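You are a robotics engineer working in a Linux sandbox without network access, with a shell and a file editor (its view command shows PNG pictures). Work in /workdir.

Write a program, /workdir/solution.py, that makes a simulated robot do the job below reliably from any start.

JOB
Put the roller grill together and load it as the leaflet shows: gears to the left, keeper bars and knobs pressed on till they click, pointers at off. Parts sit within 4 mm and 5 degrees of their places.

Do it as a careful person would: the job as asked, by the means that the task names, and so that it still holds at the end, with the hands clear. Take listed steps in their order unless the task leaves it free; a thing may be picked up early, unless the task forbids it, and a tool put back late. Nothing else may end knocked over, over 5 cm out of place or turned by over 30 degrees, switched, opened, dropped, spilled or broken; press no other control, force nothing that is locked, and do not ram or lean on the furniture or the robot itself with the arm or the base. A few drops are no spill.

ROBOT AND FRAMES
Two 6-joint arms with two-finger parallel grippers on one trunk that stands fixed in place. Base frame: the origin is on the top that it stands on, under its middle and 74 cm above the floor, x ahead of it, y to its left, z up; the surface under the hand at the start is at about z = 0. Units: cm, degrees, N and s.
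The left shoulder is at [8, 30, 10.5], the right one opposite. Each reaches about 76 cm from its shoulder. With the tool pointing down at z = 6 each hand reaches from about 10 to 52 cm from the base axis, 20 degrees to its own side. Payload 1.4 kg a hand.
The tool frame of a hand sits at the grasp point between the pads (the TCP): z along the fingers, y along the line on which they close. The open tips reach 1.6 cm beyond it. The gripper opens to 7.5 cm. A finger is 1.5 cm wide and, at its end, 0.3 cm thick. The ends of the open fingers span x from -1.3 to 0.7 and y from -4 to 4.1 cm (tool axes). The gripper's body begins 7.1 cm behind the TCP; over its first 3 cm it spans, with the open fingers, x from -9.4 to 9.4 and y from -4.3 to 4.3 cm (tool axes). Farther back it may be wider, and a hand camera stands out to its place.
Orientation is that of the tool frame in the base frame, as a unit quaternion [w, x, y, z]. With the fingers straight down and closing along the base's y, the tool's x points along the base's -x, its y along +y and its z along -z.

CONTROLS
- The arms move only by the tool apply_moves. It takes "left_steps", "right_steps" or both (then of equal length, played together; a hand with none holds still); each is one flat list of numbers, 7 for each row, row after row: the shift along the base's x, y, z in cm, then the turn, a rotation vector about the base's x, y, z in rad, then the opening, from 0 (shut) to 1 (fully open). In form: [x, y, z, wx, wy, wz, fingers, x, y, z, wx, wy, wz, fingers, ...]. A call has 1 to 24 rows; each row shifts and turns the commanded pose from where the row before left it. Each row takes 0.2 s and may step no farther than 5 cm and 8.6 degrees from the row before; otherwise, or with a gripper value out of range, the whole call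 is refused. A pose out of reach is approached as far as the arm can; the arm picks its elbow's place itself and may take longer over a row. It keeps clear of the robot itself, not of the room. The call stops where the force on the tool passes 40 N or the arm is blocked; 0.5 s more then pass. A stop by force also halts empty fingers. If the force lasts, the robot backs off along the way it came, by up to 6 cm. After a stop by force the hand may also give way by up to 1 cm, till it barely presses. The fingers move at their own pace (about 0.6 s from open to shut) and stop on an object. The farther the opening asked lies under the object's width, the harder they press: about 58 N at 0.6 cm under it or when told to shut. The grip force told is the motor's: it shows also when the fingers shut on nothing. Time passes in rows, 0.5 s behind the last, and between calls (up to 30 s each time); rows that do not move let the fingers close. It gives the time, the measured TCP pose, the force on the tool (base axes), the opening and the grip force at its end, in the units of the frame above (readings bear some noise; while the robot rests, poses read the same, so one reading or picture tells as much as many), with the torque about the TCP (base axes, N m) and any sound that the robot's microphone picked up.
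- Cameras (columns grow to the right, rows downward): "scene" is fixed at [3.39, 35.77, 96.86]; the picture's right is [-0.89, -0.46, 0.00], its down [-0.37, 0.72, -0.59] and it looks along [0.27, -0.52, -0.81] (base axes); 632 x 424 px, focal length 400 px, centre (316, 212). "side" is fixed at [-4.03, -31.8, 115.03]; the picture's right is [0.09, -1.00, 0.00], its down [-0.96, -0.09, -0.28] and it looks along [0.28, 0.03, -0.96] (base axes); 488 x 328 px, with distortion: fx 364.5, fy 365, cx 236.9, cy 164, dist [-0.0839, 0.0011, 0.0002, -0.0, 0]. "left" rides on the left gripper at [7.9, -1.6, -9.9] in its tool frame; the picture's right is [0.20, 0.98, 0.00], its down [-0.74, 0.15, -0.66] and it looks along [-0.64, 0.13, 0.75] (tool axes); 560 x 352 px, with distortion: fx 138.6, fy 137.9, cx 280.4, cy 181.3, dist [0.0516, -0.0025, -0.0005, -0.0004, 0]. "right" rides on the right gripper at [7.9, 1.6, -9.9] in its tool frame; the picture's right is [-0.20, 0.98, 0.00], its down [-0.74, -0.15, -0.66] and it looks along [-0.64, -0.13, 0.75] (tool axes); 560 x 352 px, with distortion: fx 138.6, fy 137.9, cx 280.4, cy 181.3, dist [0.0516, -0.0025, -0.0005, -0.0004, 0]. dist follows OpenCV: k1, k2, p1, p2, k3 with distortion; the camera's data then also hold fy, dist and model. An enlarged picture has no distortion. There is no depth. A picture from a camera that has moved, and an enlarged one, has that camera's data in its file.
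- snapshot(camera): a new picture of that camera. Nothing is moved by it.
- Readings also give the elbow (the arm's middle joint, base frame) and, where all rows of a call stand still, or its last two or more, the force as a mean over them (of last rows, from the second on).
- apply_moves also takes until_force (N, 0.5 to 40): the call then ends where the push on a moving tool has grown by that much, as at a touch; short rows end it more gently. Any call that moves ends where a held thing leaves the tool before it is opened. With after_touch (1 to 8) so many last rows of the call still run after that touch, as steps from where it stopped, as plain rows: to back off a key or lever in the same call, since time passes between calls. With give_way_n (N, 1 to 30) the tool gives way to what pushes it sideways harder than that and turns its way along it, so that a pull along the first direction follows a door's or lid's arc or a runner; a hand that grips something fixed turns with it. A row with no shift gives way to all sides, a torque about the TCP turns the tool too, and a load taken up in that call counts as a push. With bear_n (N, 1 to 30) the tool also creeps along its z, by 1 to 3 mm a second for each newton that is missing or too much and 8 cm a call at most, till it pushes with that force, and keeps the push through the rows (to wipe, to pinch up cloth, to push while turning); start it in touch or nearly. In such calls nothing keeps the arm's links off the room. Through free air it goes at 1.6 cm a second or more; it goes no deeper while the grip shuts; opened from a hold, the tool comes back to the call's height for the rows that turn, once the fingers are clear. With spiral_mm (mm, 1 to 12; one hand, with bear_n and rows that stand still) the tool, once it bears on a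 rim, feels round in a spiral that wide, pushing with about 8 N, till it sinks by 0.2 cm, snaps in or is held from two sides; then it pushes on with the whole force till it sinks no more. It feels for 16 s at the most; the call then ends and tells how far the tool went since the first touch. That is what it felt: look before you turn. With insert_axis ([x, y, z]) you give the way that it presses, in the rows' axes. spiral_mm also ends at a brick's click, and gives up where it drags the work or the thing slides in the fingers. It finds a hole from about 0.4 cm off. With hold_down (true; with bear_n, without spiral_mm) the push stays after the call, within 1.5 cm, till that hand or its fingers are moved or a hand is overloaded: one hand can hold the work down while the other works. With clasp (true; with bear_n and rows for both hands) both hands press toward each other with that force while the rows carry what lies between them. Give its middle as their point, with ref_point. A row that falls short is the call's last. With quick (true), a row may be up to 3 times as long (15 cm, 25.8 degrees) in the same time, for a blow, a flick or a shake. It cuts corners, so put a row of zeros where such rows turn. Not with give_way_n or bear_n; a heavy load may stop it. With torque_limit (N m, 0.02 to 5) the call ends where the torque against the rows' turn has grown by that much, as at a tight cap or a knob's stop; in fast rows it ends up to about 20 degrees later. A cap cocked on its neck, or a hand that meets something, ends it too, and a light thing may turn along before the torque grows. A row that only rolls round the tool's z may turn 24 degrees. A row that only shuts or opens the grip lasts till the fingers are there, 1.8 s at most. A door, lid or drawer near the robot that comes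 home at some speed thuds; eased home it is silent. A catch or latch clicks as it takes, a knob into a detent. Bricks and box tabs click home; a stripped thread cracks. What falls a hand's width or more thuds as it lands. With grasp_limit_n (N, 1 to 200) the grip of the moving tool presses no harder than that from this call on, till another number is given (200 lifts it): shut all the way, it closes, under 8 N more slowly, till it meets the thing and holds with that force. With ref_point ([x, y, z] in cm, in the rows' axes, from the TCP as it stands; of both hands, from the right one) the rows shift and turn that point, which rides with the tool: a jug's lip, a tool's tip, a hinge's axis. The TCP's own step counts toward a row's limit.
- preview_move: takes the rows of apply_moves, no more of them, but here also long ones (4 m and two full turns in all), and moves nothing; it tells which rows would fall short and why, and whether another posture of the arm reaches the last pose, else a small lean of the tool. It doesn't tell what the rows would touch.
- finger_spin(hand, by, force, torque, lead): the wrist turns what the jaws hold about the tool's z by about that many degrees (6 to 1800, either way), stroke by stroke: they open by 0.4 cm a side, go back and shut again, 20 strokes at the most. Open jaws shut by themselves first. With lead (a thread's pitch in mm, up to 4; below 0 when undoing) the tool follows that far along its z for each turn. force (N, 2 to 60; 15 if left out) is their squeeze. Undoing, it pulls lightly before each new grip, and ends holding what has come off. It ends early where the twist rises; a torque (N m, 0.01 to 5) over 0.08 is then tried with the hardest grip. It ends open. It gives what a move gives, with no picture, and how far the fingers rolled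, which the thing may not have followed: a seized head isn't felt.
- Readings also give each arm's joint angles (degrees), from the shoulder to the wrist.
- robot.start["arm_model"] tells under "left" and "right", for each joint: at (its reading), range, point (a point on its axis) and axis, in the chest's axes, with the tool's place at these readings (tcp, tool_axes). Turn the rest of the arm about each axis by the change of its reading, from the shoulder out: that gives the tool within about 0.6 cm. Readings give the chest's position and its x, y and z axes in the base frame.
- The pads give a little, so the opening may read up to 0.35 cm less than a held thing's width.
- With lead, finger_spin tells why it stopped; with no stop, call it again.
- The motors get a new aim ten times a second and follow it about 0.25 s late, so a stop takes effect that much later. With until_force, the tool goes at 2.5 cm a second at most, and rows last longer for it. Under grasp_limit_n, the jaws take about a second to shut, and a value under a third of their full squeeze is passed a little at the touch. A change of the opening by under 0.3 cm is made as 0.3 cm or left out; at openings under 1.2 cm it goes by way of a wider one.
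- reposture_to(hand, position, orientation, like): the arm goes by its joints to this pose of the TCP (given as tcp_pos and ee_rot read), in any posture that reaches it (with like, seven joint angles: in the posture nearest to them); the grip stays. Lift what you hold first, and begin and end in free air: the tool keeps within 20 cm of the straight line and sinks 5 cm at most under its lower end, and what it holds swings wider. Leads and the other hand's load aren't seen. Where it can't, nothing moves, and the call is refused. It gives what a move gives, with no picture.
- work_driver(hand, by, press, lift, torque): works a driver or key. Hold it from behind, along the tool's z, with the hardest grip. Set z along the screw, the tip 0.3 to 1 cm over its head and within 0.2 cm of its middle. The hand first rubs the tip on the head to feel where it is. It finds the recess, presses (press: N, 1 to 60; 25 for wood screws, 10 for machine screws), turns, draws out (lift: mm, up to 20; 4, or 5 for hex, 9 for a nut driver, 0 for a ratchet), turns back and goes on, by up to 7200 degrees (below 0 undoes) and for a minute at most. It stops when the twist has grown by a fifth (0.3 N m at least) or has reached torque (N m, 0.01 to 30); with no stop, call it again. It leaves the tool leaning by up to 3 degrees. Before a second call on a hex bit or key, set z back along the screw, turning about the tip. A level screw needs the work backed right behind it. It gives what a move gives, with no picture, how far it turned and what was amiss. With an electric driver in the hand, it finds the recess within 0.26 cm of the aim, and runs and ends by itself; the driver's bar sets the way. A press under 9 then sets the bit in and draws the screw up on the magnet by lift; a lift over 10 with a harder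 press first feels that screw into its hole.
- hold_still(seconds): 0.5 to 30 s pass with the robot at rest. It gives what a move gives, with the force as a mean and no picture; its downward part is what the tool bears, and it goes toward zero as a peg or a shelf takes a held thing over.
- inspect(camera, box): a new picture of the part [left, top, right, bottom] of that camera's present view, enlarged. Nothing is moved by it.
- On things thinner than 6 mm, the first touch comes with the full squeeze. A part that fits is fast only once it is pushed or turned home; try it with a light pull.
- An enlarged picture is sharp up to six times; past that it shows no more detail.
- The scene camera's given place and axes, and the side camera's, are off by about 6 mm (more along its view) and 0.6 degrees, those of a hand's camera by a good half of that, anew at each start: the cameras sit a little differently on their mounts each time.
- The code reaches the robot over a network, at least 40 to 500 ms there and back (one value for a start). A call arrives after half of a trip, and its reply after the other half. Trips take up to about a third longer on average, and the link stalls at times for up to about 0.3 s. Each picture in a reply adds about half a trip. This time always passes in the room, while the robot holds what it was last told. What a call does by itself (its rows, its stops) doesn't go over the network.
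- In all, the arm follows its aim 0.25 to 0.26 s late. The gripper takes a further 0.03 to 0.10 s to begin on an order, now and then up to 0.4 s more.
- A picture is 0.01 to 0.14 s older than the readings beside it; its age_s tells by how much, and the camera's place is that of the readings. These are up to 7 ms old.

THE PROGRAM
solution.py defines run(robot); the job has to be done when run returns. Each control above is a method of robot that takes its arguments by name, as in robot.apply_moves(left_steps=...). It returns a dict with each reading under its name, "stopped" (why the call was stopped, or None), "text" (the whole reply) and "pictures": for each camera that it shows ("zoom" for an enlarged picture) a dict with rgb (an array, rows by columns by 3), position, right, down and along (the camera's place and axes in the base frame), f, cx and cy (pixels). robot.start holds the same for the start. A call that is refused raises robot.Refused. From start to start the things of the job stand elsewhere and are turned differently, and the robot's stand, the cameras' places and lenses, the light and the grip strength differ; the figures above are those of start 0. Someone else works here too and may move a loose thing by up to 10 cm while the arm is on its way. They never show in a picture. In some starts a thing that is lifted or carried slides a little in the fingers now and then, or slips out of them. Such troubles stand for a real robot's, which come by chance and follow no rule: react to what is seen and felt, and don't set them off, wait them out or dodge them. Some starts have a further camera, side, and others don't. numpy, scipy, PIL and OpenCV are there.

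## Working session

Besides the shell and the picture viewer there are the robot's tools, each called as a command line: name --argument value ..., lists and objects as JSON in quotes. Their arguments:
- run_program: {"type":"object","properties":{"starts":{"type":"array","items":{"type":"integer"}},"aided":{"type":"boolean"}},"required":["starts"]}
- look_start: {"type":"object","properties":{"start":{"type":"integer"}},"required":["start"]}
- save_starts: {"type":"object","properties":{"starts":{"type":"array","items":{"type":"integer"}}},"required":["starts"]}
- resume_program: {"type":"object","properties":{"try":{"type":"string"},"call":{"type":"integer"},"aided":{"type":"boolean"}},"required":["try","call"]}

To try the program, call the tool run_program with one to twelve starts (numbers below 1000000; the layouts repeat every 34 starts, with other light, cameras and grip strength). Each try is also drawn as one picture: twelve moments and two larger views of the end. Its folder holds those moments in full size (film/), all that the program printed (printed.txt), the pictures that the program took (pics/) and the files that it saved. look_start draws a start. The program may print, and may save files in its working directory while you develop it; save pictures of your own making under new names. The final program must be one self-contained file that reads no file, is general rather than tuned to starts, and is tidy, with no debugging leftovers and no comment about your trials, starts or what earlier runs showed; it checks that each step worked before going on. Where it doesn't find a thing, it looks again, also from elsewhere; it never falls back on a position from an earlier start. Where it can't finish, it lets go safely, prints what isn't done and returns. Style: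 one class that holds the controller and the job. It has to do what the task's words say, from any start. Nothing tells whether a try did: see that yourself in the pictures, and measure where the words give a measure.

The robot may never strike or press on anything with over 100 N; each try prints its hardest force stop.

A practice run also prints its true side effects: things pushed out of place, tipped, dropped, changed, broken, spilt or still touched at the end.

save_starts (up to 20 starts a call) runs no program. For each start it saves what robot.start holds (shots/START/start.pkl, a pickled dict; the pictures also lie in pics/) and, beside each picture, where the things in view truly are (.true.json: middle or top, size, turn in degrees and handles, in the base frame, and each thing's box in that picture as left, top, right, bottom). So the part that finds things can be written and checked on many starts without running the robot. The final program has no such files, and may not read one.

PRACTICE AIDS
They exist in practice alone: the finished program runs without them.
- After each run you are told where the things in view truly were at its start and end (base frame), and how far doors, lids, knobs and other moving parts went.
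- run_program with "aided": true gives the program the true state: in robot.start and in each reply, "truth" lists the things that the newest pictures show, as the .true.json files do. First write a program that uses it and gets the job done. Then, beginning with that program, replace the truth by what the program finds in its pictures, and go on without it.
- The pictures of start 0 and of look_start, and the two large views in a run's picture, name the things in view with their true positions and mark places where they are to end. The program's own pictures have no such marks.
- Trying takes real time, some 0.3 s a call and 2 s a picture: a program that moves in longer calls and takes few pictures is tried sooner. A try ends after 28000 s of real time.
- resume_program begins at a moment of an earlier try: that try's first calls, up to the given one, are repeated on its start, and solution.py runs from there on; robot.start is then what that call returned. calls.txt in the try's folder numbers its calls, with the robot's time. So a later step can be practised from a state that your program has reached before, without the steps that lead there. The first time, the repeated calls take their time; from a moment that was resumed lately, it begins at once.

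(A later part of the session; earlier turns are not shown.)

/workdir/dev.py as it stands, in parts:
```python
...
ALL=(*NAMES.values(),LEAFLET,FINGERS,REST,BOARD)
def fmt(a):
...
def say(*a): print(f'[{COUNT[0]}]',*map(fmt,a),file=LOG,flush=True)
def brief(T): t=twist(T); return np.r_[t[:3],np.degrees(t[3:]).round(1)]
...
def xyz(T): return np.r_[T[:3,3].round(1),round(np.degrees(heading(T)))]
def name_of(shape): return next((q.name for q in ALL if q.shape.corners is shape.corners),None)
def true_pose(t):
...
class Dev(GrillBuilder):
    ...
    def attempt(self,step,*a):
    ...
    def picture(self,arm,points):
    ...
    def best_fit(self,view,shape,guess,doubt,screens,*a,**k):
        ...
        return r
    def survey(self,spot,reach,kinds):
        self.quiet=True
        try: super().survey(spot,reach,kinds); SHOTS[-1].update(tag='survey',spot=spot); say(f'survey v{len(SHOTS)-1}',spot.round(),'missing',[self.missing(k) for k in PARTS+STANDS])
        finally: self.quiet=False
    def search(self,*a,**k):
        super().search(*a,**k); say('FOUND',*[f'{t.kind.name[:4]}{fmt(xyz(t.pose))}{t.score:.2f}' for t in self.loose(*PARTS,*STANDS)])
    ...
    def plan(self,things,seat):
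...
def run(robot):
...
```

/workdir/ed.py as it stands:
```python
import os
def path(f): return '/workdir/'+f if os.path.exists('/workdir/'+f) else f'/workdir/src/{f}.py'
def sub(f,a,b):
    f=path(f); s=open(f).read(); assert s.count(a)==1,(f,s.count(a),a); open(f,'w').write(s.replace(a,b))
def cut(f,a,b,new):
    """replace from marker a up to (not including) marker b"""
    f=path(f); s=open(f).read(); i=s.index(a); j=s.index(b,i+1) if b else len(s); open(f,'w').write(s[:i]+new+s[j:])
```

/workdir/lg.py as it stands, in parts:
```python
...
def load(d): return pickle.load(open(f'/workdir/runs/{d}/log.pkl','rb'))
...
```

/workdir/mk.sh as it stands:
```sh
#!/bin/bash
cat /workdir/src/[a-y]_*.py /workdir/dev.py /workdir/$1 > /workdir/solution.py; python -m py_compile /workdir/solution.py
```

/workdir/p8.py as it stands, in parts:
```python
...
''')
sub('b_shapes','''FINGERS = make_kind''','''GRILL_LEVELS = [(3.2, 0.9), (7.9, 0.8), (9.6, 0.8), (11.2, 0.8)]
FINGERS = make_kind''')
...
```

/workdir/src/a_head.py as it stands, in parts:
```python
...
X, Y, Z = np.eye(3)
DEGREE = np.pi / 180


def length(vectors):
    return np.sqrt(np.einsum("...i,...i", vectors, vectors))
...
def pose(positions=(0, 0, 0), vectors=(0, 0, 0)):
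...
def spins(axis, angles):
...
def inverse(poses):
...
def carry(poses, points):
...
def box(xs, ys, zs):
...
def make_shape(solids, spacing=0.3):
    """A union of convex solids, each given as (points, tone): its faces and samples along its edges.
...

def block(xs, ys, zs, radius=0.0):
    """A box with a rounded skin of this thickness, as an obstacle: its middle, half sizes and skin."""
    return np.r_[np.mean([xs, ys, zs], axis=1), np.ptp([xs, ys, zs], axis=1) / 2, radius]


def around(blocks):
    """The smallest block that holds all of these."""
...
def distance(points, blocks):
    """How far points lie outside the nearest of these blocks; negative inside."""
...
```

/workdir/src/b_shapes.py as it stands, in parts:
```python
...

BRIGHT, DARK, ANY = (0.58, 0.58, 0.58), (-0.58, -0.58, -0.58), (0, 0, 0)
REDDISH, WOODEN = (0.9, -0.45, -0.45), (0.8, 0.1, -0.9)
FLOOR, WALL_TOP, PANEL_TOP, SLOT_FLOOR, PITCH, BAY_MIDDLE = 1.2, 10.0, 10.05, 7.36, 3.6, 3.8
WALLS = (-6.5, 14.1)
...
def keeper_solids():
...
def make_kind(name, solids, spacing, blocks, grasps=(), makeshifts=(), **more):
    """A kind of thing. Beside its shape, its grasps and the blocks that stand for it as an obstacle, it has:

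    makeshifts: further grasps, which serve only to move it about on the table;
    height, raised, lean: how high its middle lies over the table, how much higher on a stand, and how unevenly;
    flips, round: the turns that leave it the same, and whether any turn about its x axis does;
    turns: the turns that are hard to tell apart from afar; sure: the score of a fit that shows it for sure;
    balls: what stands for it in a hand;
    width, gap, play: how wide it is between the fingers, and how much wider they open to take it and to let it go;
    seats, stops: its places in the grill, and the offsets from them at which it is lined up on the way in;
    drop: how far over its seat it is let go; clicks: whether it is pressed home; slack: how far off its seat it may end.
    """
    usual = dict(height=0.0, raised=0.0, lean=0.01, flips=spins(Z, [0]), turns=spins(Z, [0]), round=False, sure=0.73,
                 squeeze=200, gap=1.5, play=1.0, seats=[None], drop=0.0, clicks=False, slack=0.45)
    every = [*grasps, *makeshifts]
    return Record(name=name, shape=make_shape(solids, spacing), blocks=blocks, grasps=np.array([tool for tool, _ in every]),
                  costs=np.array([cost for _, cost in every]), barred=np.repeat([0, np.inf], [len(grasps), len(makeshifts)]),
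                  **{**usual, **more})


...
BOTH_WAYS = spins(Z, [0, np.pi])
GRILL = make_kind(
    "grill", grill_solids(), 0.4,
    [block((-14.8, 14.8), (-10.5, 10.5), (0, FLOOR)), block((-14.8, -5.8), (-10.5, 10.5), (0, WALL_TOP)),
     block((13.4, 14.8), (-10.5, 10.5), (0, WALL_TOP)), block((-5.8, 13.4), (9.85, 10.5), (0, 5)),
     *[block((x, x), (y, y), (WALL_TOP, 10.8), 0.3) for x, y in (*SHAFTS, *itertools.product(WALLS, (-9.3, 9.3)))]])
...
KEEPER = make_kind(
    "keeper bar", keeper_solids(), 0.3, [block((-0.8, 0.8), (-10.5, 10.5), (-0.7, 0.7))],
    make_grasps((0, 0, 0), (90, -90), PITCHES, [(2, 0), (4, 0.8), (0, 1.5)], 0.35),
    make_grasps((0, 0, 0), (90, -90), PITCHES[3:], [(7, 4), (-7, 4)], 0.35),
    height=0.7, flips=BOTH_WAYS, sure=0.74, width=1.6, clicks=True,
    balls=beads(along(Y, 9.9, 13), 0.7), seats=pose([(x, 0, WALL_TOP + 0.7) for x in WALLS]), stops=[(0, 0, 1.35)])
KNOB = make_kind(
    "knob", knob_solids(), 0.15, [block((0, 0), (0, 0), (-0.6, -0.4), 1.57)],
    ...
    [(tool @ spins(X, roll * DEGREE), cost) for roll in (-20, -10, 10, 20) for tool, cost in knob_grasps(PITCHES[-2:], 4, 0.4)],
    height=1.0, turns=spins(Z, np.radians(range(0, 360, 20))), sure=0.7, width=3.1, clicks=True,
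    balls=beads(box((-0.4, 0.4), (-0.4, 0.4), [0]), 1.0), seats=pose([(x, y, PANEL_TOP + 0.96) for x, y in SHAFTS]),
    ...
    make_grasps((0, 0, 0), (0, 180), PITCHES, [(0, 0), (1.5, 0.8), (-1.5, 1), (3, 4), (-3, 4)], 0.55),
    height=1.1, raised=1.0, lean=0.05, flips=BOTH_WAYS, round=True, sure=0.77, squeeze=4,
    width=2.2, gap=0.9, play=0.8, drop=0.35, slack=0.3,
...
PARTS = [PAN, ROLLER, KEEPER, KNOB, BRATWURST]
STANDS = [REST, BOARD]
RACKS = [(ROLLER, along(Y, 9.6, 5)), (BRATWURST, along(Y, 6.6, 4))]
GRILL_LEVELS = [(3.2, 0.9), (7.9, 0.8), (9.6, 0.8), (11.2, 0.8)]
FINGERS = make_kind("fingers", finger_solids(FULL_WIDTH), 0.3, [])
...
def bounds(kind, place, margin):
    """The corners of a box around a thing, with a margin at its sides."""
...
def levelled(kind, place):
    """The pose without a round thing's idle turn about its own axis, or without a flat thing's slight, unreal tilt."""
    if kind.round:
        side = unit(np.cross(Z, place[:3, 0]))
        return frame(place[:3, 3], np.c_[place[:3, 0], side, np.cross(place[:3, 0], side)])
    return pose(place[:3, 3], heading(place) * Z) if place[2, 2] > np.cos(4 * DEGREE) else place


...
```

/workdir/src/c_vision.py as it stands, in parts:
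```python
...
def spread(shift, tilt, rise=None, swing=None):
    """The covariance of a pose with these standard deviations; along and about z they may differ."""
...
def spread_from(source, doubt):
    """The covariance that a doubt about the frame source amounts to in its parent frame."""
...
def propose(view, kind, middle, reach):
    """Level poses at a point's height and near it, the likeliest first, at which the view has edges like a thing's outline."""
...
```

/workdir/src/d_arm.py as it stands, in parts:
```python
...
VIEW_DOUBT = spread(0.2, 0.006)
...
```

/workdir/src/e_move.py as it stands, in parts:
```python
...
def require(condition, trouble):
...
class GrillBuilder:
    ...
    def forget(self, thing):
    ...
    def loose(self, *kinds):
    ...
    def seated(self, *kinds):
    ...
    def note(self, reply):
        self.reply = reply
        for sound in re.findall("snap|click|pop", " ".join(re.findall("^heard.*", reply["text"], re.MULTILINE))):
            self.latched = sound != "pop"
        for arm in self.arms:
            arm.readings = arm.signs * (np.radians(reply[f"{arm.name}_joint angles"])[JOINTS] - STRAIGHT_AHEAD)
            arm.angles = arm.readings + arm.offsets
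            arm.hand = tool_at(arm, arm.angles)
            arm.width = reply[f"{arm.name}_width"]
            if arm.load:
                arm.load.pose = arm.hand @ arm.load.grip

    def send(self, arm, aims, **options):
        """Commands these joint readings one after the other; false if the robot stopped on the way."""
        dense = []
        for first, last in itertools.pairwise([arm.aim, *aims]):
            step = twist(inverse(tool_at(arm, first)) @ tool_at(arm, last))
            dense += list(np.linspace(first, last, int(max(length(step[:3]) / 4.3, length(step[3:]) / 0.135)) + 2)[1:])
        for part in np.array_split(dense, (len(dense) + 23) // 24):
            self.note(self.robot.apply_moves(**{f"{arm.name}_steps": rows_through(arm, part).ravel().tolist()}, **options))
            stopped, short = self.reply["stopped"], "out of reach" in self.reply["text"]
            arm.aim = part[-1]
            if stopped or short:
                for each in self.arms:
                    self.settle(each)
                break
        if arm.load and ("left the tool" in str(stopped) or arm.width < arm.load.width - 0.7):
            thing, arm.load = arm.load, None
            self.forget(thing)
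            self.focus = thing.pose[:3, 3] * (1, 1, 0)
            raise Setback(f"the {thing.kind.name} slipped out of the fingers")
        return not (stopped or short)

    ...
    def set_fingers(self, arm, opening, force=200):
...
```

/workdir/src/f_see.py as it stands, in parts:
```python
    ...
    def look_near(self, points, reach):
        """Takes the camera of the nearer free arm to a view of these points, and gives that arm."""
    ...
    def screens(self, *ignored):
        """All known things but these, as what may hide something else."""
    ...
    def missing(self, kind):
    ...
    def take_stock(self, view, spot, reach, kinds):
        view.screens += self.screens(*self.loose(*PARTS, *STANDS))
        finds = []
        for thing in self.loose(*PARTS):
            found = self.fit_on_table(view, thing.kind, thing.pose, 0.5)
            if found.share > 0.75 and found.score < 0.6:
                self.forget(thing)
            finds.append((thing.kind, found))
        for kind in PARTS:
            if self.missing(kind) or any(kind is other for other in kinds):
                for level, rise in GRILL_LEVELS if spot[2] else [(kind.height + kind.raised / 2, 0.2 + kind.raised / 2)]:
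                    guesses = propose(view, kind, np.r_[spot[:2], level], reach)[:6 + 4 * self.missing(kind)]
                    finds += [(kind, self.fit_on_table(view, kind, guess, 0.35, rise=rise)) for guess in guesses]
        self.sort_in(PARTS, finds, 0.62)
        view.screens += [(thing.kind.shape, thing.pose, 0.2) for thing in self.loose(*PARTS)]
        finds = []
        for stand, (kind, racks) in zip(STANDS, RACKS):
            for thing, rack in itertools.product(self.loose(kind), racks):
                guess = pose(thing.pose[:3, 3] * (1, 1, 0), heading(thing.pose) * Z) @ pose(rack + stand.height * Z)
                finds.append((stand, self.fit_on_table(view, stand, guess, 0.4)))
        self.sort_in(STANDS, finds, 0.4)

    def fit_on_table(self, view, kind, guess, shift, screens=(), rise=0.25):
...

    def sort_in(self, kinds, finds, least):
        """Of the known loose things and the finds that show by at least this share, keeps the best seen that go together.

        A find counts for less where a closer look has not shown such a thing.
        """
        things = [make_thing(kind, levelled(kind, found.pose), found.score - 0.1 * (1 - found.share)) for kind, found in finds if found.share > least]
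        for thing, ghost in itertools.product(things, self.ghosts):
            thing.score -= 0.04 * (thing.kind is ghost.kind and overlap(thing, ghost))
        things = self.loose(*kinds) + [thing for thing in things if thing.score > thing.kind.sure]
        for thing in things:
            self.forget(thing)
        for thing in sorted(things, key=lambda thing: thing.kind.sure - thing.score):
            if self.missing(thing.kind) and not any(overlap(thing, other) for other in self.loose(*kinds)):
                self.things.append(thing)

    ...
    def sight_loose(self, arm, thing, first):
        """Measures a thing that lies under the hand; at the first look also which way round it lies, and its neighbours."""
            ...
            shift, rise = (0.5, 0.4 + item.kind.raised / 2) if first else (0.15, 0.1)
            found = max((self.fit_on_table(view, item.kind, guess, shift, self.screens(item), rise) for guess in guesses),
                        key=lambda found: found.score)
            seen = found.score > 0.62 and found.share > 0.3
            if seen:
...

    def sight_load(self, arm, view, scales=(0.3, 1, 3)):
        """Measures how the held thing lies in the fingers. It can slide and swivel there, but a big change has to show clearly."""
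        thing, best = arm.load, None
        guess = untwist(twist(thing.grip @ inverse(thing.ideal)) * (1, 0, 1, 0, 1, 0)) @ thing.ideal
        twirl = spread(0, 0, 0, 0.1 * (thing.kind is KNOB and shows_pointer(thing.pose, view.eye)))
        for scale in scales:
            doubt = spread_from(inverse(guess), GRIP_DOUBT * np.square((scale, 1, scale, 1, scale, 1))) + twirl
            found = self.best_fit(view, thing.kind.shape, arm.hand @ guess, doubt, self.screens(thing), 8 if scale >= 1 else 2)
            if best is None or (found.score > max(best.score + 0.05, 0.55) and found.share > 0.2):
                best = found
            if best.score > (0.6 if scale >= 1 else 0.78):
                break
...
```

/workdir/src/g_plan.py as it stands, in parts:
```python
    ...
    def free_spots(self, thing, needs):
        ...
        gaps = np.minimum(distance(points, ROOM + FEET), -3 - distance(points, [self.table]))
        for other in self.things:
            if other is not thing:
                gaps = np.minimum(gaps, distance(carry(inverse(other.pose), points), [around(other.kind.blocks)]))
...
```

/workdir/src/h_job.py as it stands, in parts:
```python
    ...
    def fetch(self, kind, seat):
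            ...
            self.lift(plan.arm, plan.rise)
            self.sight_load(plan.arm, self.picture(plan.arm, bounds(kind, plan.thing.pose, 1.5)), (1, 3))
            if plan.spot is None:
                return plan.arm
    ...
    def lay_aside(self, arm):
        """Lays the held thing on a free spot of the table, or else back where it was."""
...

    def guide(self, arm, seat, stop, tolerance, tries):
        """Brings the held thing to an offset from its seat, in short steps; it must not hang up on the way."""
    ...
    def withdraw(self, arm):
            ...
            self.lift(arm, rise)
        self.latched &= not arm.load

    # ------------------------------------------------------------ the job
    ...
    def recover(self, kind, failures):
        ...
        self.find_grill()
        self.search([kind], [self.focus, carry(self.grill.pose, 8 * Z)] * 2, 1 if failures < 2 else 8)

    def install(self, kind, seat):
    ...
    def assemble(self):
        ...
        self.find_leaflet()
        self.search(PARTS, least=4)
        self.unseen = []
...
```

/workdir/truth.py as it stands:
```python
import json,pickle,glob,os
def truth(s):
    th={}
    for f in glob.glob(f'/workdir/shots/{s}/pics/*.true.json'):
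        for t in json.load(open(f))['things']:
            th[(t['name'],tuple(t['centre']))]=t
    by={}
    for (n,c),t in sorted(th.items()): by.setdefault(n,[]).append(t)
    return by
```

View /workdir/m.png

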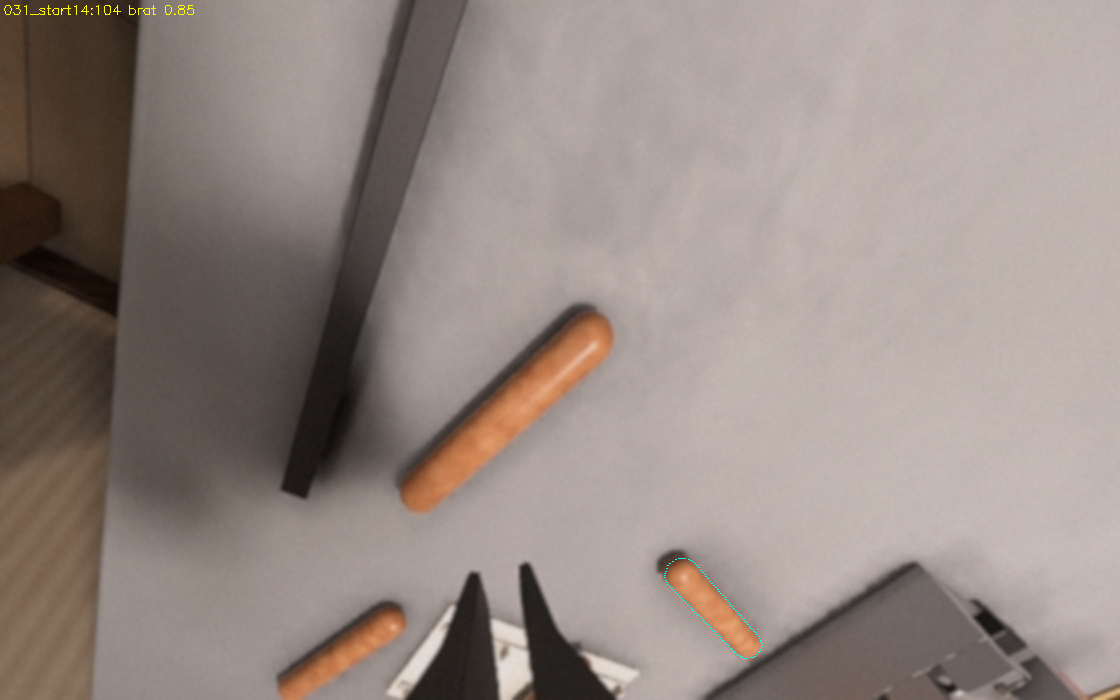

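```bash
cd /workdir; cat > p10.py <<'E'
from ed import *
# shapes
sub('b_shapes','''    balls: what stands for it in a hand;
''','''    fallen: its shapes where it has fallen over; toned: whether its tone still tells it apart in a hand; balls: what stands for it there;
''')
sub('b_shapes','''round=False, sure=0.73,
                 squeeze''','''round=False, sure=0.73,
                 fallen=[], toned=True, squeeze''')
sub('b_shapes','''    height=0.7, flips=BOTH_WAYS, sure=0.74, width=1.6, clicks=True,
''','''    height=0.7, flips=BOTH_WAYS, sure=0.74, width=1.6, clicks=True,
    fallen=[make_shape([(carry(spins(Y, np.pi / 2), points), tone) for points, tone in keeper_solids()])],
''')
sub('b_shapes','sure=0.7, width=3.1, clicks=True,','sure=0.7, toned=False, width=3.1, clicks=True,')
sub('b_shapes','sure=0.77, squeeze=4,','sure=0.77, toned=False, squeeze=4,')
sub('b_shapes','GRILL_LEVELS = [(3.2, 0.9), (7.9, 0.8), (9.6, 0.8), (11.2, 0.8)]','GRILL_LEVELS = (5.5, 7.9, 9.6, 11.2)')
sub('b_shapes','np.cos(4 * DEGREE)','np.cos(2.5 * DEGREE)')
sub('a_head','''def block(xs''','''def toneless(shape):
    """A shape as it shows against any background: only its bright marks keep their tone."""
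    return Record(**{**vars(shape), "tones": shape.tones * (shape.tones == BRIGHT)})


def block(xs''')
sub('b_shapes','''BRIGHT, DARK, ANY = (0.58, 0.58, 0.58), (-0.58, -0.58, -0.58), (0, 0, 0)
REDDISH, WOODEN = (0.9, -0.45, -0.45), (0.8, 0.1, -0.9)
''','')
sub('a_head','''DEGREE = np.pi / 180
''','''DEGREE = np.pi / 180
BRIGHT, DARK, ANY = (0.58, 0.58, 0.58), (-0.58, -0.58, -0.58), (0, 0, 0)
REDDISH, WOODEN = (0.9, -0.45, -0.45), (0.8, 0.1, -0.9)
''')
# search
cut('f_see','    def search(self','        view.screens += [(thing.kind.shape, thing.pose, 0.2)','''    def spots(self, scatter):
        """Spots from which to survey the table: beside the grill, and then before and behind it."""
        spots = [(22, -38, 0), (52, -38, 0), (52, 32, 0), (22, 32, 0), (22, 0, 0), (52, 0, 0)]
        return spots + self.grill.pose[1, 3] * Y + self.random.uniform(-scatter, scatter, (6, 3)) * (1, 1, 0)

    def search(self, spots, kinds, least):
        """Surveys these spots till all parts are known; at the first so many of them it seeks these kinds anyway."""
        for count, spot in enumerate(spots):
            if count < least or any(map(self.missing, PARTS)):
                self.attempt(self.survey, spot, kinds if count < least else [])

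    def view_around(self, spot, reach):
        """A view of the surroundings of a spot, in which the grill and the leaflet may hide things."""
        region = spot + box(*[np.linspace(-reach / 2, reach / 2, 3)] * 2, [0])
        view = self.picture(self.look_near(region, reach), spot + 1.15 * (region - spot))
        view.screens += self.screens(*self.loose(*PARTS, *STANDS))
        return view

    def survey(self, spot, kinds):
        """Looks around a spot on the table: checks the loose things that are known, and seeks missing ones and those of these kinds."""
        view, finds = self.view_around(spot, 38), []
        for thing in self.loose(*PARTS):
            found = self.fit_again(view, thing.kind, thing.pose[None], 0.5, 0.25)
            if found.share > 0.75 and found.score < 0.6:
                self.lose(thing)
            finds.append((thing.kind, found))
        for kind in PARTS:
            if self.missing(kind) or any(kind is other for other in kinds):
                guesses = propose(view, kind, spot + (kind.height + kind.raised / 2) * Z, 26)[:6 + 4 * self.missing(kind)]
                finds += [(kind, self.fit_lying(view, kind, guess, 0.35, 0.2 + kind.raised / 2)) for guess in guesses]
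        self.sort_in(PARTS, finds, 0.62)
''')
cut('f_see','''                finds.append((stand, self.fit_on_table''','    def sort_in','''                finds.append((stand, self.fit_lying(view, stand, guess, 0.4, 0.25)))
        self.sort_in(STANDS, finds, 0.4)

    def seek_astray(self, kind):
        """Seeks a thing near where it was lost, as it may lie askew on something else or in the grill."""
        near = distance(carry(inverse(self.grill.pose), self.focus), [around(GRILL.blocks)]) < 6
        spot = self.focus + self.random.uniform(-4, 4, 3) * (1, 1, 0) + 4 * near * Z
        view = self.view_around(spot, 34)
        levels = [kind.height + 0.5, kind.height + 2, *GRILL_LEVELS * near]
        guesses = [guess for level in levels for guess in propose(view, kind, np.r_[spot[:2], level], 20)[:6]]
        self.sort_in([kind], [(kind, self.fit_lying(view, kind, guess, 0.6, 1, askew=True)) for guess in guesses], 0.5)

    def fit_lying(self, view, kind, guess, shift, rise, screens=(), askew=False):
        """Fits a thing that lies about as guessed. One that is askew may lean, or have fallen over."""
        doubt = spread(shift, 0.1 if askew else kind.lean, rise, shift / length(kind.shape.corners).max())
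        doubt += spread_from(inverse(guess) @ view.eye, VIEW_DOUBT)
        found = max((self.best_fit(view, shape, guess, doubt, screens, 5, kind.sure + 0.05 * askew, 0.45)
                     for shape in [kind.shape, *kind.fallen * askew]), key=lambda found: found.score)
        found.score -= 0.03 * askew
        return found

    def fit_again(self, view, kind, guesses, shift, rise, screens=()):
        """The best fit of a known thing from these guesses; if that is poor, it may lie askew."""
        found = max((self.fit_lying(view, kind, guess, shift, rise, screens) for guess in guesses), key=lambda found: found.score)
        if found.score < kind.sure and found.share > 0.3:
            found = max(found, self.fit_lying(view, kind, found.pose, shift, 2 * rise, screens, True), key=lambda found: found.score)
        return found

    def lose(self, thing):
        """Gives up a thing that doesn't show where it was seen, but keeps its place in mind."""
        self.forget(thing)
        self.ghosts.append(thing)

''')
sub('f_see','''            found = max((self.fit_on_table(view, item.kind, guess, shift, self.screens(item), rise) for guess in guesses),
                        key=lambda found: found.score)
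''','''            found = self.fit_again(view, item.kind, guesses, shift, rise, self.screens(item))
''')
sub('f_see','''            self.forget(thing)
            self.ghosts.append(thing)
        require(seen''','''            self.lose(thing)
        require(seen''')
sub('f_see','''        thing, best = arm.load, None
''','''        thing, best = arm.load, None
        shape = thing.kind.shape if thing.kind.toned else toneless(thing.kind.shape)
''')
sub('f_see','self.best_fit(view, thing.kind.shape, arm.hand @ guess, doubt','self.best_fit(view, shape, arm.hand @ guess, doubt')
sub('f_see','(0.6 if scale >= 1 else 0.78)','(0.6 if scale >= 1 else 0.8)')
# plan
sub('g_plan','''        for other in self.things:
            if other is not thing:''','''        for other in self.things + [ghost for ghost in self.ghosts if self.missing(ghost.kind)]:
            if other is not thing:''')
# job
sub('h_job','''        self.latched &= not arm.load
''','''        if arm.load:
            arm.load.grip, self.latched = arm.load.ideal, False
''')
sub('h_job','''        self.search([kind], [self.focus, carry(self.grill.pose, 8 * Z)] * 2, 1 if failures < 2 else 8)
''','''        for thing in self.loose(kind) * (failures >= 2):
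            thing.score = kind.sure
        self.search([self.focus, *self.spots(8)], [kind], 1 if failures < 2 else 5)
        for _ in range(3):
            if self.missing(kind):
                self.attempt(self.seek_astray, kind)
''')
sub('h_job','self.search(PARTS, least=4)','self.search([*self.spots(0)[:4], *self.spots(8), *self.spots(8)], PARTS, 4)')
# dev
sub('dev.py','''    def survey(self,spot,reach,kinds):
        self.quiet=True
        try: super().survey(spot,reach,kinds);''','''    def seek_astray(self,kind):
        self.quiet=True
        try: super().seek_astray(kind); SHOTS[-1].update(tag='astray',spot=self.focus,kind=kind.name); say(f'astray v{len(SHOTS)-1}',self.focus.round(),*[f'{fmt(brief(t.pose))}{t.score:.2f}' for t in self.loose(kind)])
        finally: self.quiet=False
    def survey(self,spot,kinds):
        self.quiet=True
        try: super().survey(spot,kinds);''')
sub('dev.py','''def name_of(shape): return next((q.name for q in ALL if q.shape.corners is shape.corners),None)''','''def name_of(shape): return next((q.name for q in ALL for s in [q.shape,*q.fallen] if s.corners is shape.corners),None)''')
E
python p10.py; grep -n "fit_on_table\|take_stock" src/*.py mock.py; cat mock.py | cut -c1-220
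```

```text
import os; os.environ["OMP_NUM_THREADS"]=os.environ["OPENBLAS_NUM_THREADS"]="1"
import pickle,glob,time,sys
exec(''.join(open(_f).read() for _f in sorted(glob.glob('/workdir/src/[a-y]_*.py'))))
from truth import truth
np.set_printoptions(precision=1,suppress=True,linewidth=190)
NAMES={'roller grill':GRILL,'drip pan':PAN,'steel roller':ROLLER,'keeper bar':KEEPER,'dial knob':KNOB,'bratwurst':BRATWURST,'roller rest':REST,'sausage board':BOARD}
LEAF=pickle.load(open('/workdir/leaf.pkl','rb'))
def true_pose(t):
    c=np.array(t['centre'],float)
    if t['name']=='roller grill': c[2]=0
    if t['name'] in('roller rest','sausage board'): c[2]=0.33
    return pose(c,Z*np.radians(t['yaw']))
class Mock(GrillBuilder):
    def __init__(s,n):
        super().__init__(Record(start=pickle.load(open(f'/workdir/shots/{n}/start.pkl','rb'))))
        tr=truth(n); s.unseen=[]
        s.things=[make_thing(NAMES[k],true_pose(t)) for k,v in tr.items() for t in v if k in NAMES]
        s.grill=[t for t in s.things if t.kind is GRILL][0]
        for stand,part,h in((BOARD,BRATWURST,2),(REST,ROLLER,2.5)):
            up=[t.pose for t in s.loose(part) if t.pose[2,3]>h]
            if not s.loose(stand) and up: s.things.append(make_thing(stand,pose(np.mean([p[:3,3] for p in up],0)*(1,1,0)+0.33*Z,heading(up[0])*Z)))
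        x,y,a=LEAF[n]; s.things.append(make_thing(LEAFLET,pose((x,y,0),Z*np.radians(a))@spins(X,-30*DEGREE))); s.table=block((-6,74),(y-50,y+50),(-50,50))
        for arm in s.arms: s.jump(arm,arm.parked)
    def jump(s,arm,q): arm.angles=q; arm.hand=tool_at(arm,q)
if __name__=='__main__':
  for n in map(int,sys.argv[1:]) if sys.argv[1:] else range(34):
    c=Mock(n); out=[]; t0=time.time()
    for kind in PARTS:
        o=kind.name[:2]+':'
        for seat in kind.seats:
            for hop in range(4):
                loose=c.loose(kind)
                if not loose: o+=' ?'; break
                try: p=c.plan(loose,seat)
                except Setback: o+=' FAIL'+str([t.pose[:2,3].round() for t in loose][0]); break
                o+=f' {p.arm.name[0].upper()}{p.totals.min():.0f}'
                if p.spot is not None: p.thing.pose=p.spot; o+='>'; continue
                p.thing.pose=c.grill.pose@seat; p.thing.seat=seat; break
        out.append(o.replace('> ','>'))
    print(n,' | '.join(out),f'{time.time()-t0:.0f}s',flush=True)
```

```bash
cd /workdir; cat > p11.py <<'E'
from ed import *
sub('h_job','''            self.sight_load(plan.arm, self.picture(plan.arm, bounds(kind, plan.thing.pose, 1.5)), (1, 3))
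''','''            if kind is KEEPER and plan.arm.width < kind.width - 0.19:
                self.tip_over(plan.arm)
                continue
            self.sight_load(plan.arm, self.picture(plan.arm, bounds(kind, plan.thing.pose, 1.5)), (1, 3))
''')
sub('h_job','''    def guide(self''','''    def tip_over(self, arm):
        """Lays a keeper bar that lay on its side down so far rolled that it falls onto its face."""
        arm.load.grip = arm.load.ideal = arm.load.ideal @ inverse(pose(0.9 * Z, 55 * DEGREE * Y))
        self.lay_aside(arm)

    def guide(self''')
E
python p11.py; cat > x11.py <<'E'
class Inject(Dev):
    def __init__(s,r):
        super().__init__(r); s.rng=np.random.default_rng(int(abs(r.start['left_tcp_pos'][0])*100+abs(r.start['pictures']['scene']['position'][0])*1000))
        s.pending={k.name:int(s.rng.integers(len(k.seats))) for k in PARTS}; s.armed=False
    def travel(s,arm,goals):
        s.armed=bool(arm.load) and s.pending.get(arm.load.kind.name)==len(s.seated(arm.load.kind))
        try: super().travel(arm,goals)
        finally: s.armed=False
    def drive(s,arm,path):
        if s.armed and len(path)>3 and s.rng.random()<0.8:
            s.armed=False; t=arm.load; del s.pending[t.kind.name]
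            super().drive(arm,path[:s.rng.integers(2,len(path)+1)])
            say('INJECT',t.kind.name,brief(t.pose),'in grill frame',carry(inverse(s.grill.pose),t.pose[:3,3]))
            arm.load=None; s.set_fingers(arm,arm.width+1.2); s.send(arm,[arm.aim]*2); s.set_fingers(arm,0); arm.load=t; t.width=9; s.send(arm,[arm.aim])
        super().drive(arm,path)
    def install(s,kind,seat):
        try: super().install(kind,seat)
        except Setback as e:
            say('GIVEUP',kind.name,e); s.gone=getattr(s,'gone',[])+[kind.name]
            for arm in s.arms:
                if arm.load: raise
    def missing(s,kind): return max(super().missing(kind)-getattr(s,'gone',[]).count(kind.name),0)
Dev=Inject
E
./mk.sh x11.py; cat x0.py; python - <<'E'
import sys; sys.argv=['x']
import subprocess
print(subprocess.run('cd /workdir; timeout 500 python mock.py 14 18 26 27',shell=True,capture_output=True,text=True))
E
```

```text
CompletedProcess(args='cd /workdir; timeout 500 python mock.py 14 18 26 27', returncode=0, stdout='14 dr: L1 | ro: L0 L1 L1 L1 L1 | ke: L5 R4>L0 | kn: L2 L7 | br: L3 L4 R5 R4 23s\n18 dr: R1 | ro: L1 L0 L0 L1 L1 | ke: R4>L0 R1 | kn: L2 L2 | br: R2 R2 R3 R3 21s\n26 dr: R1 | ro: R2 R2 L2 L1 L1 | ke: R1 R0 | kn: L1 L2 | br: R2 R2 R2 R11 18s\n27 dr: R1 | ro: L2 L1 L1 L1 L5>R0 | ke: R1 R0 | kn: L1 L1 | br: R2 R2 R2 R3 31s\n', stderr='')
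```

run_program --starts '[26,27,28,29,30,31,32,33]' --aided true

```text
start 26: the program ran to its end; ended at 863 s after 565 calls; force stops 0; side effects: none; picture: runs/037_start26/film.png
truly, at the start (base frame, cm): roller grill middle [40.2, -8.5, 5.6], turned -88.0 degrees; drip pan middle [33.4, -37.5, 1.2], turned -93.0 degrees; steel roller middle [25.0, 24.0, 2.7], turned -96.0 degrees; steel roller middle [29.8, 23.5, 2.7], turned -96.0 degrees; steel roller middle [34.5, 23.1, 2.7], turned -96.0 degrees; steel roller middle [39.3, 22.6, 2.7], turned -96.0 degrees; steel roller middle [44.1, 22.2, 2.7], turned -96.0 degrees; bratwurst middle [66.7, -54.0, 1.1], turned -99.0 degrees; bratwurst middle [46.3, -60.9, 1.1], turned -86.0 degrees; bratwurst middle [53.8, -45.3, 2.1], turned -3.0 degrees; bratwurst middle [51.9, -57.1, 1.4], turned -79.0 degrees; keeper bar middle [32.5, -49.8, 0.7], turned -90.0 degrees; dial knob middle [51.3, 21.0, 1.0], turned -138.0 degrees; keeper bar middle [24.4, -58.4, 0.7], turned 62.0 degrees; dial knob middle [62.6, 27.7, 1.0], turned -152.0 degrees; roller rest middle [34.5, 23.1, 1.4], turned -96.0 degrees
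truly, at the end (base frame, cm): roller grill middle [40.2, -8.5, 5.6], turned -88.0 degrees; drip pan middle [39.6, -12.1, 2.4], turned -88.0 degrees; steel roller middle [47.5, -12.1, 7.8], turned -88.0 degrees; steel roller middle [43.9, -12.1, 7.8], turned -88.0 degrees; steel roller middle [40.3, -12.4, 7.8], turned -88.0 degrees; steel roller middle [36.7, -12.4, 7.8], turned -88.0 degrees; steel roller middle [33.1, -12.3, 7.8], turned -88.0 degrees; bratwurst middle [66.7, -54.0, 1.1], turned -99.0 degrees; bratwurst middle [46.3, -60.9, 1.1], turned -86.0 degrees; bratwurst middle [53.8, -45.3, 2.1], turned -3.0 degrees; bratwurst middle [51.9, -57.1, 1.4], turned -79.0 degrees; keeper bar middle [40.6, -22.5, 10.7], turned -88.0 degrees; dial knob middle [49.2, 22.4, 1.0], turned 108.0 degrees; keeper bar middle [40.0, -2.0, 10.7], turned 92.0 degrees; dial knob middle [62.6, 27.7, 1.0], turned -152.0 degrees; roller rest middle [34.5, 23.1, 1.4], turned -95.0 degrees
CRASH

start 27: the program ran to its end; ended at 372 s after 156 calls; force stops 0; side effects: none; picture: runs/037_start27/film.png
truly, at the start (base frame, cm): roller grill middle [38.6, -5.0, 5.6], turned -84.0 degrees; drip pan middle [30.5, -32.5, 1.2], turned -86.0 degrees; steel roller middle [22.0, 18.8, 1.4], turned 92.0 degrees; steel roller middle [31.7, 25.0, 2.7], turned -90.0 degrees; steel roller middle [36.5, 25.0, 2.7], turned -90.0 degrees; steel roller middle [41.3, 25.0, 2.7], turned -90.0 degrees; steel roller middle [46.1, 25.0, 2.7], turned -90.0 degrees; bratwurst middle [61.3, -51.6, 1.1], turned 12.0 degrees; bratwurst middle [59.5, -32.7, 2.1], turned -12.0 degrees; bratwurst middle [58.6, -37.0, 2.1], turned -12.0 degrees; bratwurst middle [57.7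, -41.3, 2.1], turned -12.0 degrees; keeper bar middle [27.0, -48.2, 0.7], turned -85.0 degrees; dial knob middle [51.9, 28.5, 1.0], turned -171.0 degrees; keeper bar middle [35.7, -57.5, 0.7], turned 77.0 degrees; dial knob middle [55.2, 36.3, 1.0], turned 115.0 degrees; roller rest middle [36.5, 25.0, 1.4], turned -90.0 degrees
truly, at the end (base frame, cm): roller grill middle [38.6, -5.0, 5.6], turned -84.0 degrees; drip pan middle [39.8, -10.2, 8.7], turned -87.0 degrees; steel roller middle [22.0, 18.8, 1.4], turned 92.0 degrees; steel roller middle [31.7, 25.0, 2.7], turned -90.0 degrees; steel roller middle [36.5, 25.0, 2.7], turned -90.0 degrees; steel roller middle [41.3, 25.0, 2.7], turned -90.0 degrees; steel roller middle [46.1, 25.0, 2.7], turned -90.0 degrees; bratwurst middle [61.3, -51.6, 1.1], turned 12.0 degrees; bratwurst middle [59.5, -32.7, 2.1], turned -12.0 degrees; bratwurst middle [58.6, -37.0, 2.1], turned -12.0 degrees; bratwurst middle [57.7, -41.3, 2.1], turned -12.0 degrees; keeper bar middle [27.0, -48.2, 0.7], turned -85.0 degrees; dial knob middle [51.9, 28.5, 1.0], turned -171.0 degrees; keeper bar middle [35.7, -57.5, 0.7], turned 77.0 degrees; dial knob middle [55.2, 36.3, 1.0], turned 115.0 degrees; roller rest middle [36.5, 25.0, 1.4], turned -90.0 degrees
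CRASH

start 28: the program ran to its end; ended at 766 s after 398 calls; force stops 0; side effects: none; picture: runs/037_start28/film.png
truly, at the start (base frame, cm): roller grill middle [39.5, 6.8, 5.6], turned -89.0 degrees; drip pan middle [32.9, -20.0, 1.2], turned -84.0 degrees; steel roller middle [18.4, 39.2, 1.4], turned -110.0 degrees; steel roller middle [29.0, 36.5, 2.7], turned -87.0 degrees; steel roller middle [33.8, 36.7, 2.7], turned -87.0 degrees; steel roller middle [38.6, 37.0, 2.7], turned -87.0 degrees; steel roller middle [43.4, 37.3, 2.7], turned -87.0 degrees; bratwurst middle [56.1, -19.1, 2.1], turned -3.0 degrees; bratwurst middle [59.8, -23.7, 2.1], turned -178.0 degrees; bratwurst middle [55.6, -27.9, 2.1], turned -3.0 degrees; bratwurst middle [50.7, -39.7, 1.1], turned -27.0 degrees; keeper bar middle [31.5, -38.8, 0.7], turned -116.0 degrees; dial knob middle [61.0, 33.8, 1.0], turned -171.0 degrees; keeper bar middle [39.8, -50.5, 0.7], turned -100.0 degrees; dial knob middle [57.8, 43.4, 1.0], turned -169.0 degrees; roller rest middle [33.8, 36.7, 1.4], turned -87.0 degrees
truly, at the end (base frame, cm): roller grill middle [39.5, 6.8, 5.6], turned -89.0 degrees; drip pan middle [38.7, 3.0, 2.4], turned -89.0 degrees; steel roller middle [18.4, 39.2, 1.4], turned -110.0 degrees; steel roller middle [29.0, 36.5, 2.7], turned -87.0 degrees; steel roller middle [33.8, 36.7, 2.7], turned -87.0 degrees; steel roller middle [46.7, 3.1, 7.8], turned -89.0 degrees; steel roller middle [45.0, 30.9, 6.0], turned -83.0 degrees; bratwurst middle [56.1, -19.1, 2.1], turned -3.0 degrees; bratwurst middle [59.8, -23.7, 2.1], turned -178.0 degrees; bratwurst middle [55.6, -27.9, 2.1], turned -3.0 degrees; bratwurst middle [50.7, -39.7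, 1.1], turned -27.0 degrees; keeper bar middle [31.5, -38.8, 0.7], turned -116.0 degrees; dial knob middle [61.0, 33.8, 1.0], turned -171.0 degrees; keeper bar middle [39.8, -50.5, 0.7], turned -100.0 degrees; dial knob middle [57.8, 43.4, 1.0], turned -169.0 degrees; roller rest middle [33.8, 36.7, 1.4], turned -87.0 degrees
CRASH

start 29: the program ran to its end; ended at 661 s after 400 calls; force stops 0; side effects: none; picture: runs/037_start29/film.png
truly, at the start (base frame, cm): roller grill middle [29.6, -7.9, 5.6], turned 177.0 degrees; drip pan middle [25.7, -32.6, 1.2], turned -87.0 degrees; steel roller middle [17.4, 16.5, 1.4], turned -90.0 degrees; steel roller middle [27.4, 23.2, 2.7], turned -85.0 degrees; steel roller middle [32.1, 23.6, 2.7], turned -85.0 degrees; steel roller middle [36.9, 24.0, 2.7], turned -85.0 degrees; steel roller middle [41.7, 24.4, 2.7], turned -85.0 degrees; bratwurst middle [54.0, -28.5, 2.1], turned 10.0 degrees; bratwurst middle [54.1, -53.5, 1.1], turned 156.0 degrees; bratwurst middle [55.6, -37.1, 2.1], turned 10.0 degrees; bratwurst middle [31.5, -57.2, 1.1], turned 131.0 degrees; keeper bar middle [28.5, -45.9, 0.7], turned -91.0 degrees; dial knob middle [48.5, 24.1, 1.0], turned -109.0 degrees; keeper bar middle [27.5, -49.4, 0.7], turned -90.0 degrees; dial knob middle [62.0, 25.1, 1.0], turned -21.0 degrees; roller rest middle [32.1, 23.6, 1.4], turned -85.0 degrees
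truly, at the end (base frame, cm): roller grill middle [29.6, -7.9, 5.6], turned 177.0 degrees; drip pan middle [25.9, -6.9, 2.4], turned 177.0 degrees; steel roller middle [17.4, 16.5, 1.4], turned -90.0 degrees; steel roller middle [26.0, -4.7, 9.2], turned 173.0 degrees; steel roller middle [25.7, -7.7, 7.8], turned 177.0 degrees; steel roller middle [25.6, -11.3, 7.8], turned 177.0 degrees; steel roller middle [25.5, -14.9, 7.8], turned 177.0 degrees; bratwurst middle [54.0, -28.5, 2.1], turned 10.0 degrees; bratwurst middle [54.1, -53.5, 1.1], turned 156.0 degrees; bratwurst middle [55.6, -37.1, 2.1], turned 10.0 degrees; bratwurst middle [31.5, -57.2, 1.1], turned 131.0 degrees; keeper bar middle [28.5, -45.9, 0.7], turned -91.0 degrees; dial knob middle [48.5, 24.1, 1.0], turned -109.0 degrees; keeper bar middle [27.5, -49.4, 0.7], turned -90.0 degrees; dial knob middle [62.0, 25.1, 1.0], turned -21.0 degrees; leaflet middle [57.7, -1.8, 13.3], turned -87.0 degrees
CRASH

start 30: the program ran to its end; ended at 390 s after 154 calls; force stops 0; side effects: none; picture: runs/037_start30/film.png
truly, at the start (base frame, cm): roller grill middle [33.3, -16.1, 5.6], turned -90.0 degrees; drip pan middle [26.6, -42.5, 1.2], turned -89.0 degrees; steel roller middle [16.2, 13.2, 1.4], turned 86.0 degrees; steel roller middle [25.9, 18.1, 2.7], turned -89.0 degrees; steel roller middle [30.7, 18.2, 2.7], turned -89.0 degrees; steel roller middle [35.5, 18.3, 2.7], turned -89.0 degrees; steel roller middle [40.3, 18.3, 2.7], turned -89.0 degrees; bratwurst middle [56.4, -34.2, 1.1], turned 168.0 degrees; bratwurst middle [47.5, -43.3, 2.1], turned 0.0 degrees; bratwurst middle [49.0, -64.9, 1.1], turned -88.0 degrees; bratwurst middle [47.5, -52.1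, 2.1], turned 0.0 degrees; keeper bar middle [22.8, -55.1, 0.7], turned -90.0 degrees; dial knob middle [50.5, 13.8, 1.0], turned 86.0 degrees; keeper bar middle [28.2, -65.4, 0.7], turned -54.0 degrees; dial knob middle [60.3, 15.7, 1.0], turned 122.0 degrees; roller rest middle [30.7, 18.2, 1.4], turned -89.0 degrees
truly, at the end (base frame, cm): roller grill middle [33.3, -16.1, 5.6], turned -90.0 degrees; drip pan middle [30.9, -35.9, 7.2], turned -88.0 degrees; steel roller middle [16.2, 13.2, 1.4], turned 86.0 degrees; steel roller middle [25.9, 18.1, 2.7], turned -89.0 degrees; steel roller middle [30.7, 18.2, 2.7], turned -89.0 degrees; steel roller middle [35.5, 18.3, 2.7], turned -89.0 degrees; steel roller middle [40.3, 18.3, 2.7], turned -89.0 degrees; bratwurst middle [56.4, -34.2, 1.1], turned 168.0 degrees; bratwurst middle [47.6, -43.4, 2.1], turned 1.0 degrees; bratwurst middle [49.0, -64.9, 1.1], turned -88.0 degrees; bratwurst middle [47.5, -52.1, 2.1], turned 0.0 degrees; keeper bar middle [22.8, -55.1, 0.7], turned -90.0 degrees; dial knob middle [50.5, 13.8, 1.0], turned 86.0 degrees; keeper bar middle [28.2, -65.4, 0.7], turned -54.0 degrees; dial knob middle [60.3, 15.7, 1.0], turned 122.0 degrees; sausage board middle [47.6, -45.5, 1.1], turned 0.0 degrees
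CRASH

start 31: the program ran to its end; ended at 480 s after 200 calls; force stops 1, the hardest at 40 N; side effects: grill pan is still touched; picture: runs/037_start31/film.png
truly, at the start (base frame, cm): roller grill middle [33.7, 21.3, 5.6], turned -87.0 degrees; drip pan middle [24.3, -7.1, 1.2], turned 86.0 degrees; steel roller middle [6.7, 45.6, 1.4], turned -37.0 degrees; steel roller middle [22.5, 49.4, 2.7], turned -80.0 degrees; steel roller middle [27.2, 50.3, 2.7], turned -80.0 degrees; steel roller middle [32.0, 51.1, 2.7], turned -80.0 degrees; steel roller middle [36.7, 52.0, 2.7], turned -80.0 degrees; bratwurst middle [52.6, -3.0, 2.1], turned -1.0 degrees; bratwurst middle [55.3, -27.4, 1.1], turned -151.0 degrees; bratwurst middle [52.5, -11.8, 2.1], turned -1.0 degrees; bratwurst middle [63.7, -5.2, 1.1], turned 98.0 degrees; keeper bar middle [31.1, -21.2, 0.7], turned -88.0 degrees; dial knob middle [62.6, 55.3, 1.0], turned -179.0 degrees; keeper bar middle [33.2, -30.8, 0.7], turned -61.0 degrees; dial knob middle [60.3, 61.3, 1.0], turned 127.0 degrees; roller rest middle [27.2, 50.3, 1.4], turned -80.0 degrees
truly, at the end (base frame, cm): roller grill middle [33.7, 21.3, 5.6], turned -87.0 degrees; drip pan middle [15.1, 3.7, 6.4], turned 7.0 degrees; steel roller middle [6.7, 45.6, 1.4], turned -37.0 degrees; steel roller middle [22.5, 49.4, 2.7], turned -80.0 degrees; steel roller middle [27.2, 50.3, 2.7], turned -80.0 degrees; steel roller middle [32.0, 51.1, 2.7], turned -80.0 degrees; steel roller middle [36.7, 52.0, 2.7], turned -80.0 degrees; bratwurst middle [52.6, -3.0, 2.1], turned -1.0 degrees; bratwurst middle [55.3, -27.4, 1.1], turned -151.0 degrees; bratwurst middle [52.5, -11.8, 2.1], turned -1.0 degrees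; bratwurst middle [63.7, -5.2, 1.1], turned 98.0 degrees; keeper bar middle [31.1, -21.2, 0.7], turned -88.0 degrees; dial knob middle [62.6, 55.3, 1.0], turned -179.0 degrees; keeper bar middle [33.2, -30.8, 0.7], turned -61.0 degrees; dial knob middle [60.3, 61.3, 1.0], turned 127.0 degrees; sausage board middle [52.5, -9.6, 1.1], turned -1.0 degrees
Stopped: there is no free way for the left arm. Not in place: 1 x drip pan, 5 x roller, 2 x keeper bar, 2 x knob, 4 x bratwurst.

start 32: the program ran to its end; ended at 327 s after 147 calls; force stops 0; side effects: none; picture: runs/037_start32/film.png
truly, at the start (base frame, cm): roller grill middle [38.3, -19.8, 5.6], turned -84.0 degrees; drip pan middle [31.6, -46.8, 1.2], turned -90.0 degrees; steel roller middle [15.9, 2.6, 1.4], turned -45.0 degrees; steel roller middle [29.7, 10.1, 2.7], turned -81.0 degrees; steel roller middle [34.4, 10.8, 2.7], turned -81.0 degrees; steel roller middle [39.2, 11.6, 2.7], turned -81.0 degrees; steel roller middle [43.9, 12.3, 2.7], turned -81.0 degrees; bratwurst middle [51.3, -43.1, 2.1], turned 3.0 degrees; bratwurst middle [65.2, -48.9, 1.1], turned -99.0 degrees; bratwurst middle [51.8, -51.9, 2.1], turned 3.0 degrees; bratwurst middle [52.0, -61.6, 1.5], turned -113.0 degrees; keeper bar middle [32.7, -61.9, 0.7], turned -90.0 degrees; dial knob middle [54.6, 8.4, 1.0], turned 161.0 degrees; keeper bar middle [27.8, -68.4, 0.7], turned 76.0 degrees; dial knob middle [59.1, 16.5, 1.0], turned -54.0 degrees; roller rest middle [34.4, 10.8, 1.4], turned -81.0 degrees
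truly, at the end (base frame, cm): roller grill middle [38.3, -19.8, 5.6], turned -84.0 degrees; drip pan middle [37.5, -23.4, 2.4], turned -84.0 degrees; steel roller middle [15.9, 2.6, 1.4], turned -45.0 degrees; steel roller middle [29.7, 10.1, 2.7], turned -81.0 degrees; steel roller middle [34.4, 10.8, 2.7], turned -81.0 degrees; steel roller middle [39.2, 11.6, 2.7], turned -81.0 degrees; steel roller middle [43.9, 12.3, 2.7], turned -81.0 degrees; bratwurst middle [51.3, -43.1, 2.1], turned 3.0 degrees; bratwurst middle [65.2, -48.9, 1.1], turned -99.0 degrees; bratwurst middle [51.8, -51.9, 2.1], turned 3.0 degrees; bratwurst middle [52.0, -61.6, 1.5], turned -113.0 degrees; keeper bar middle [32.7, -61.9, 0.7], turned -90.0 degrees; dial knob middle [54.6, 8.4, 1.0], turned 161.0 degrees; keeper bar middle [27.8, -68.4, 0.7], turned 76.0 degrees; dial knob middle [59.1, 16.5, 1.0], turned -54.0 degrees; leaflet middle [63.2, -16.7, 13.3], turned -88.0 degrees
CRASH

start 33: the program ran to its end; ended at 1078 s after 636 calls; force stops 0; side effects: none; picture: runs/037_start33/film.png
truly, at the start (base frame, cm): roller grill middle [34.4, -7.7, 5.6], turned -89.0 degrees; drip pan middle [24.9, -36.3, 1.2], turned -86.0 degrees; steel roller middle [26.0, 22.6, 2.7], turned -80.0 degrees; steel roller middle [30.7, 23.4, 2.7], turned -80.0 degrees; steel roller middle [35.4, 24.3, 2.7], turned -80.0 degrees; steel roller middle [40.1, 25.1, 2.7], turned -80.0 degrees; steel roller middle [44.9, 25.9, 2.7], turned -80.0 degrees; bratwurst middle [51.9, -33.1, 2.1], turned 13.0 degrees; bratwurst middle [54.1, -55.2, 1.1], turned 12.0 degrees; bratwurst middle [54.0, -41.6, 2.1], turned 13.0 degrees; bratwurst middle [33.7, -62.8, 1.1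], turned 143.0 degrees; keeper bar middle [32.1, -49.6, 0.7], turned -89.0 degrees; dial knob middle [57.1, 20.1, 1.0], turned 152.0 degrees; keeper bar middle [25.9, -54.1, 0.7], turned -87.0 degrees; dial knob middle [58.4, 36.0, 1.0], turned -163.0 degrees; roller rest middle [35.4, 24.3, 1.4], turned -80.0 degrees
truly, at the end (base frame, cm): roller grill middle [34.4, -7.7, 5.6], turned -89.0 degrees; drip pan middle [33.8, -11.5, 2.4], turned -89.0 degrees; steel roller middle [34.5, -11.6, 7.8], turned -89.0 degrees; steel roller middle [38.0, -11.4, 7.8], turned -89.0 degrees; steel roller middle [41.7, -11.3, 7.8], turned -89.0 degrees; steel roller middle [30.9, -11.7, 7.8], turned -89.0 degrees; steel roller middle [27.2, -11.7, 7.8], turned -89.0 degrees; bratwurst middle [51.9, -33.1, 2.1], turned 13.0 degrees; bratwurst middle [54.1, -55.2, 1.1], turned 12.0 degrees; bratwurst middle [54.0, -41.6, 2.1], turned 13.0 degrees; bratwurst middle [33.7, -62.8, 1.1], turned 143.0 degrees; keeper bar middle [34.2, -1.2, 10.7], turned -89.0 degrees; dial knob middle [57.1, 20.1, 1.0], turned 152.0 degrees; keeper bar middle [34.7, -21.8, 10.7], turned -89.0 degrees; dial knob middle [59.1, 28.7, 1.0], turned -43.0 degrees; roller rest middle [35.4, 24.2, 1.4], turned -80.0 degrees
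CRASH
```

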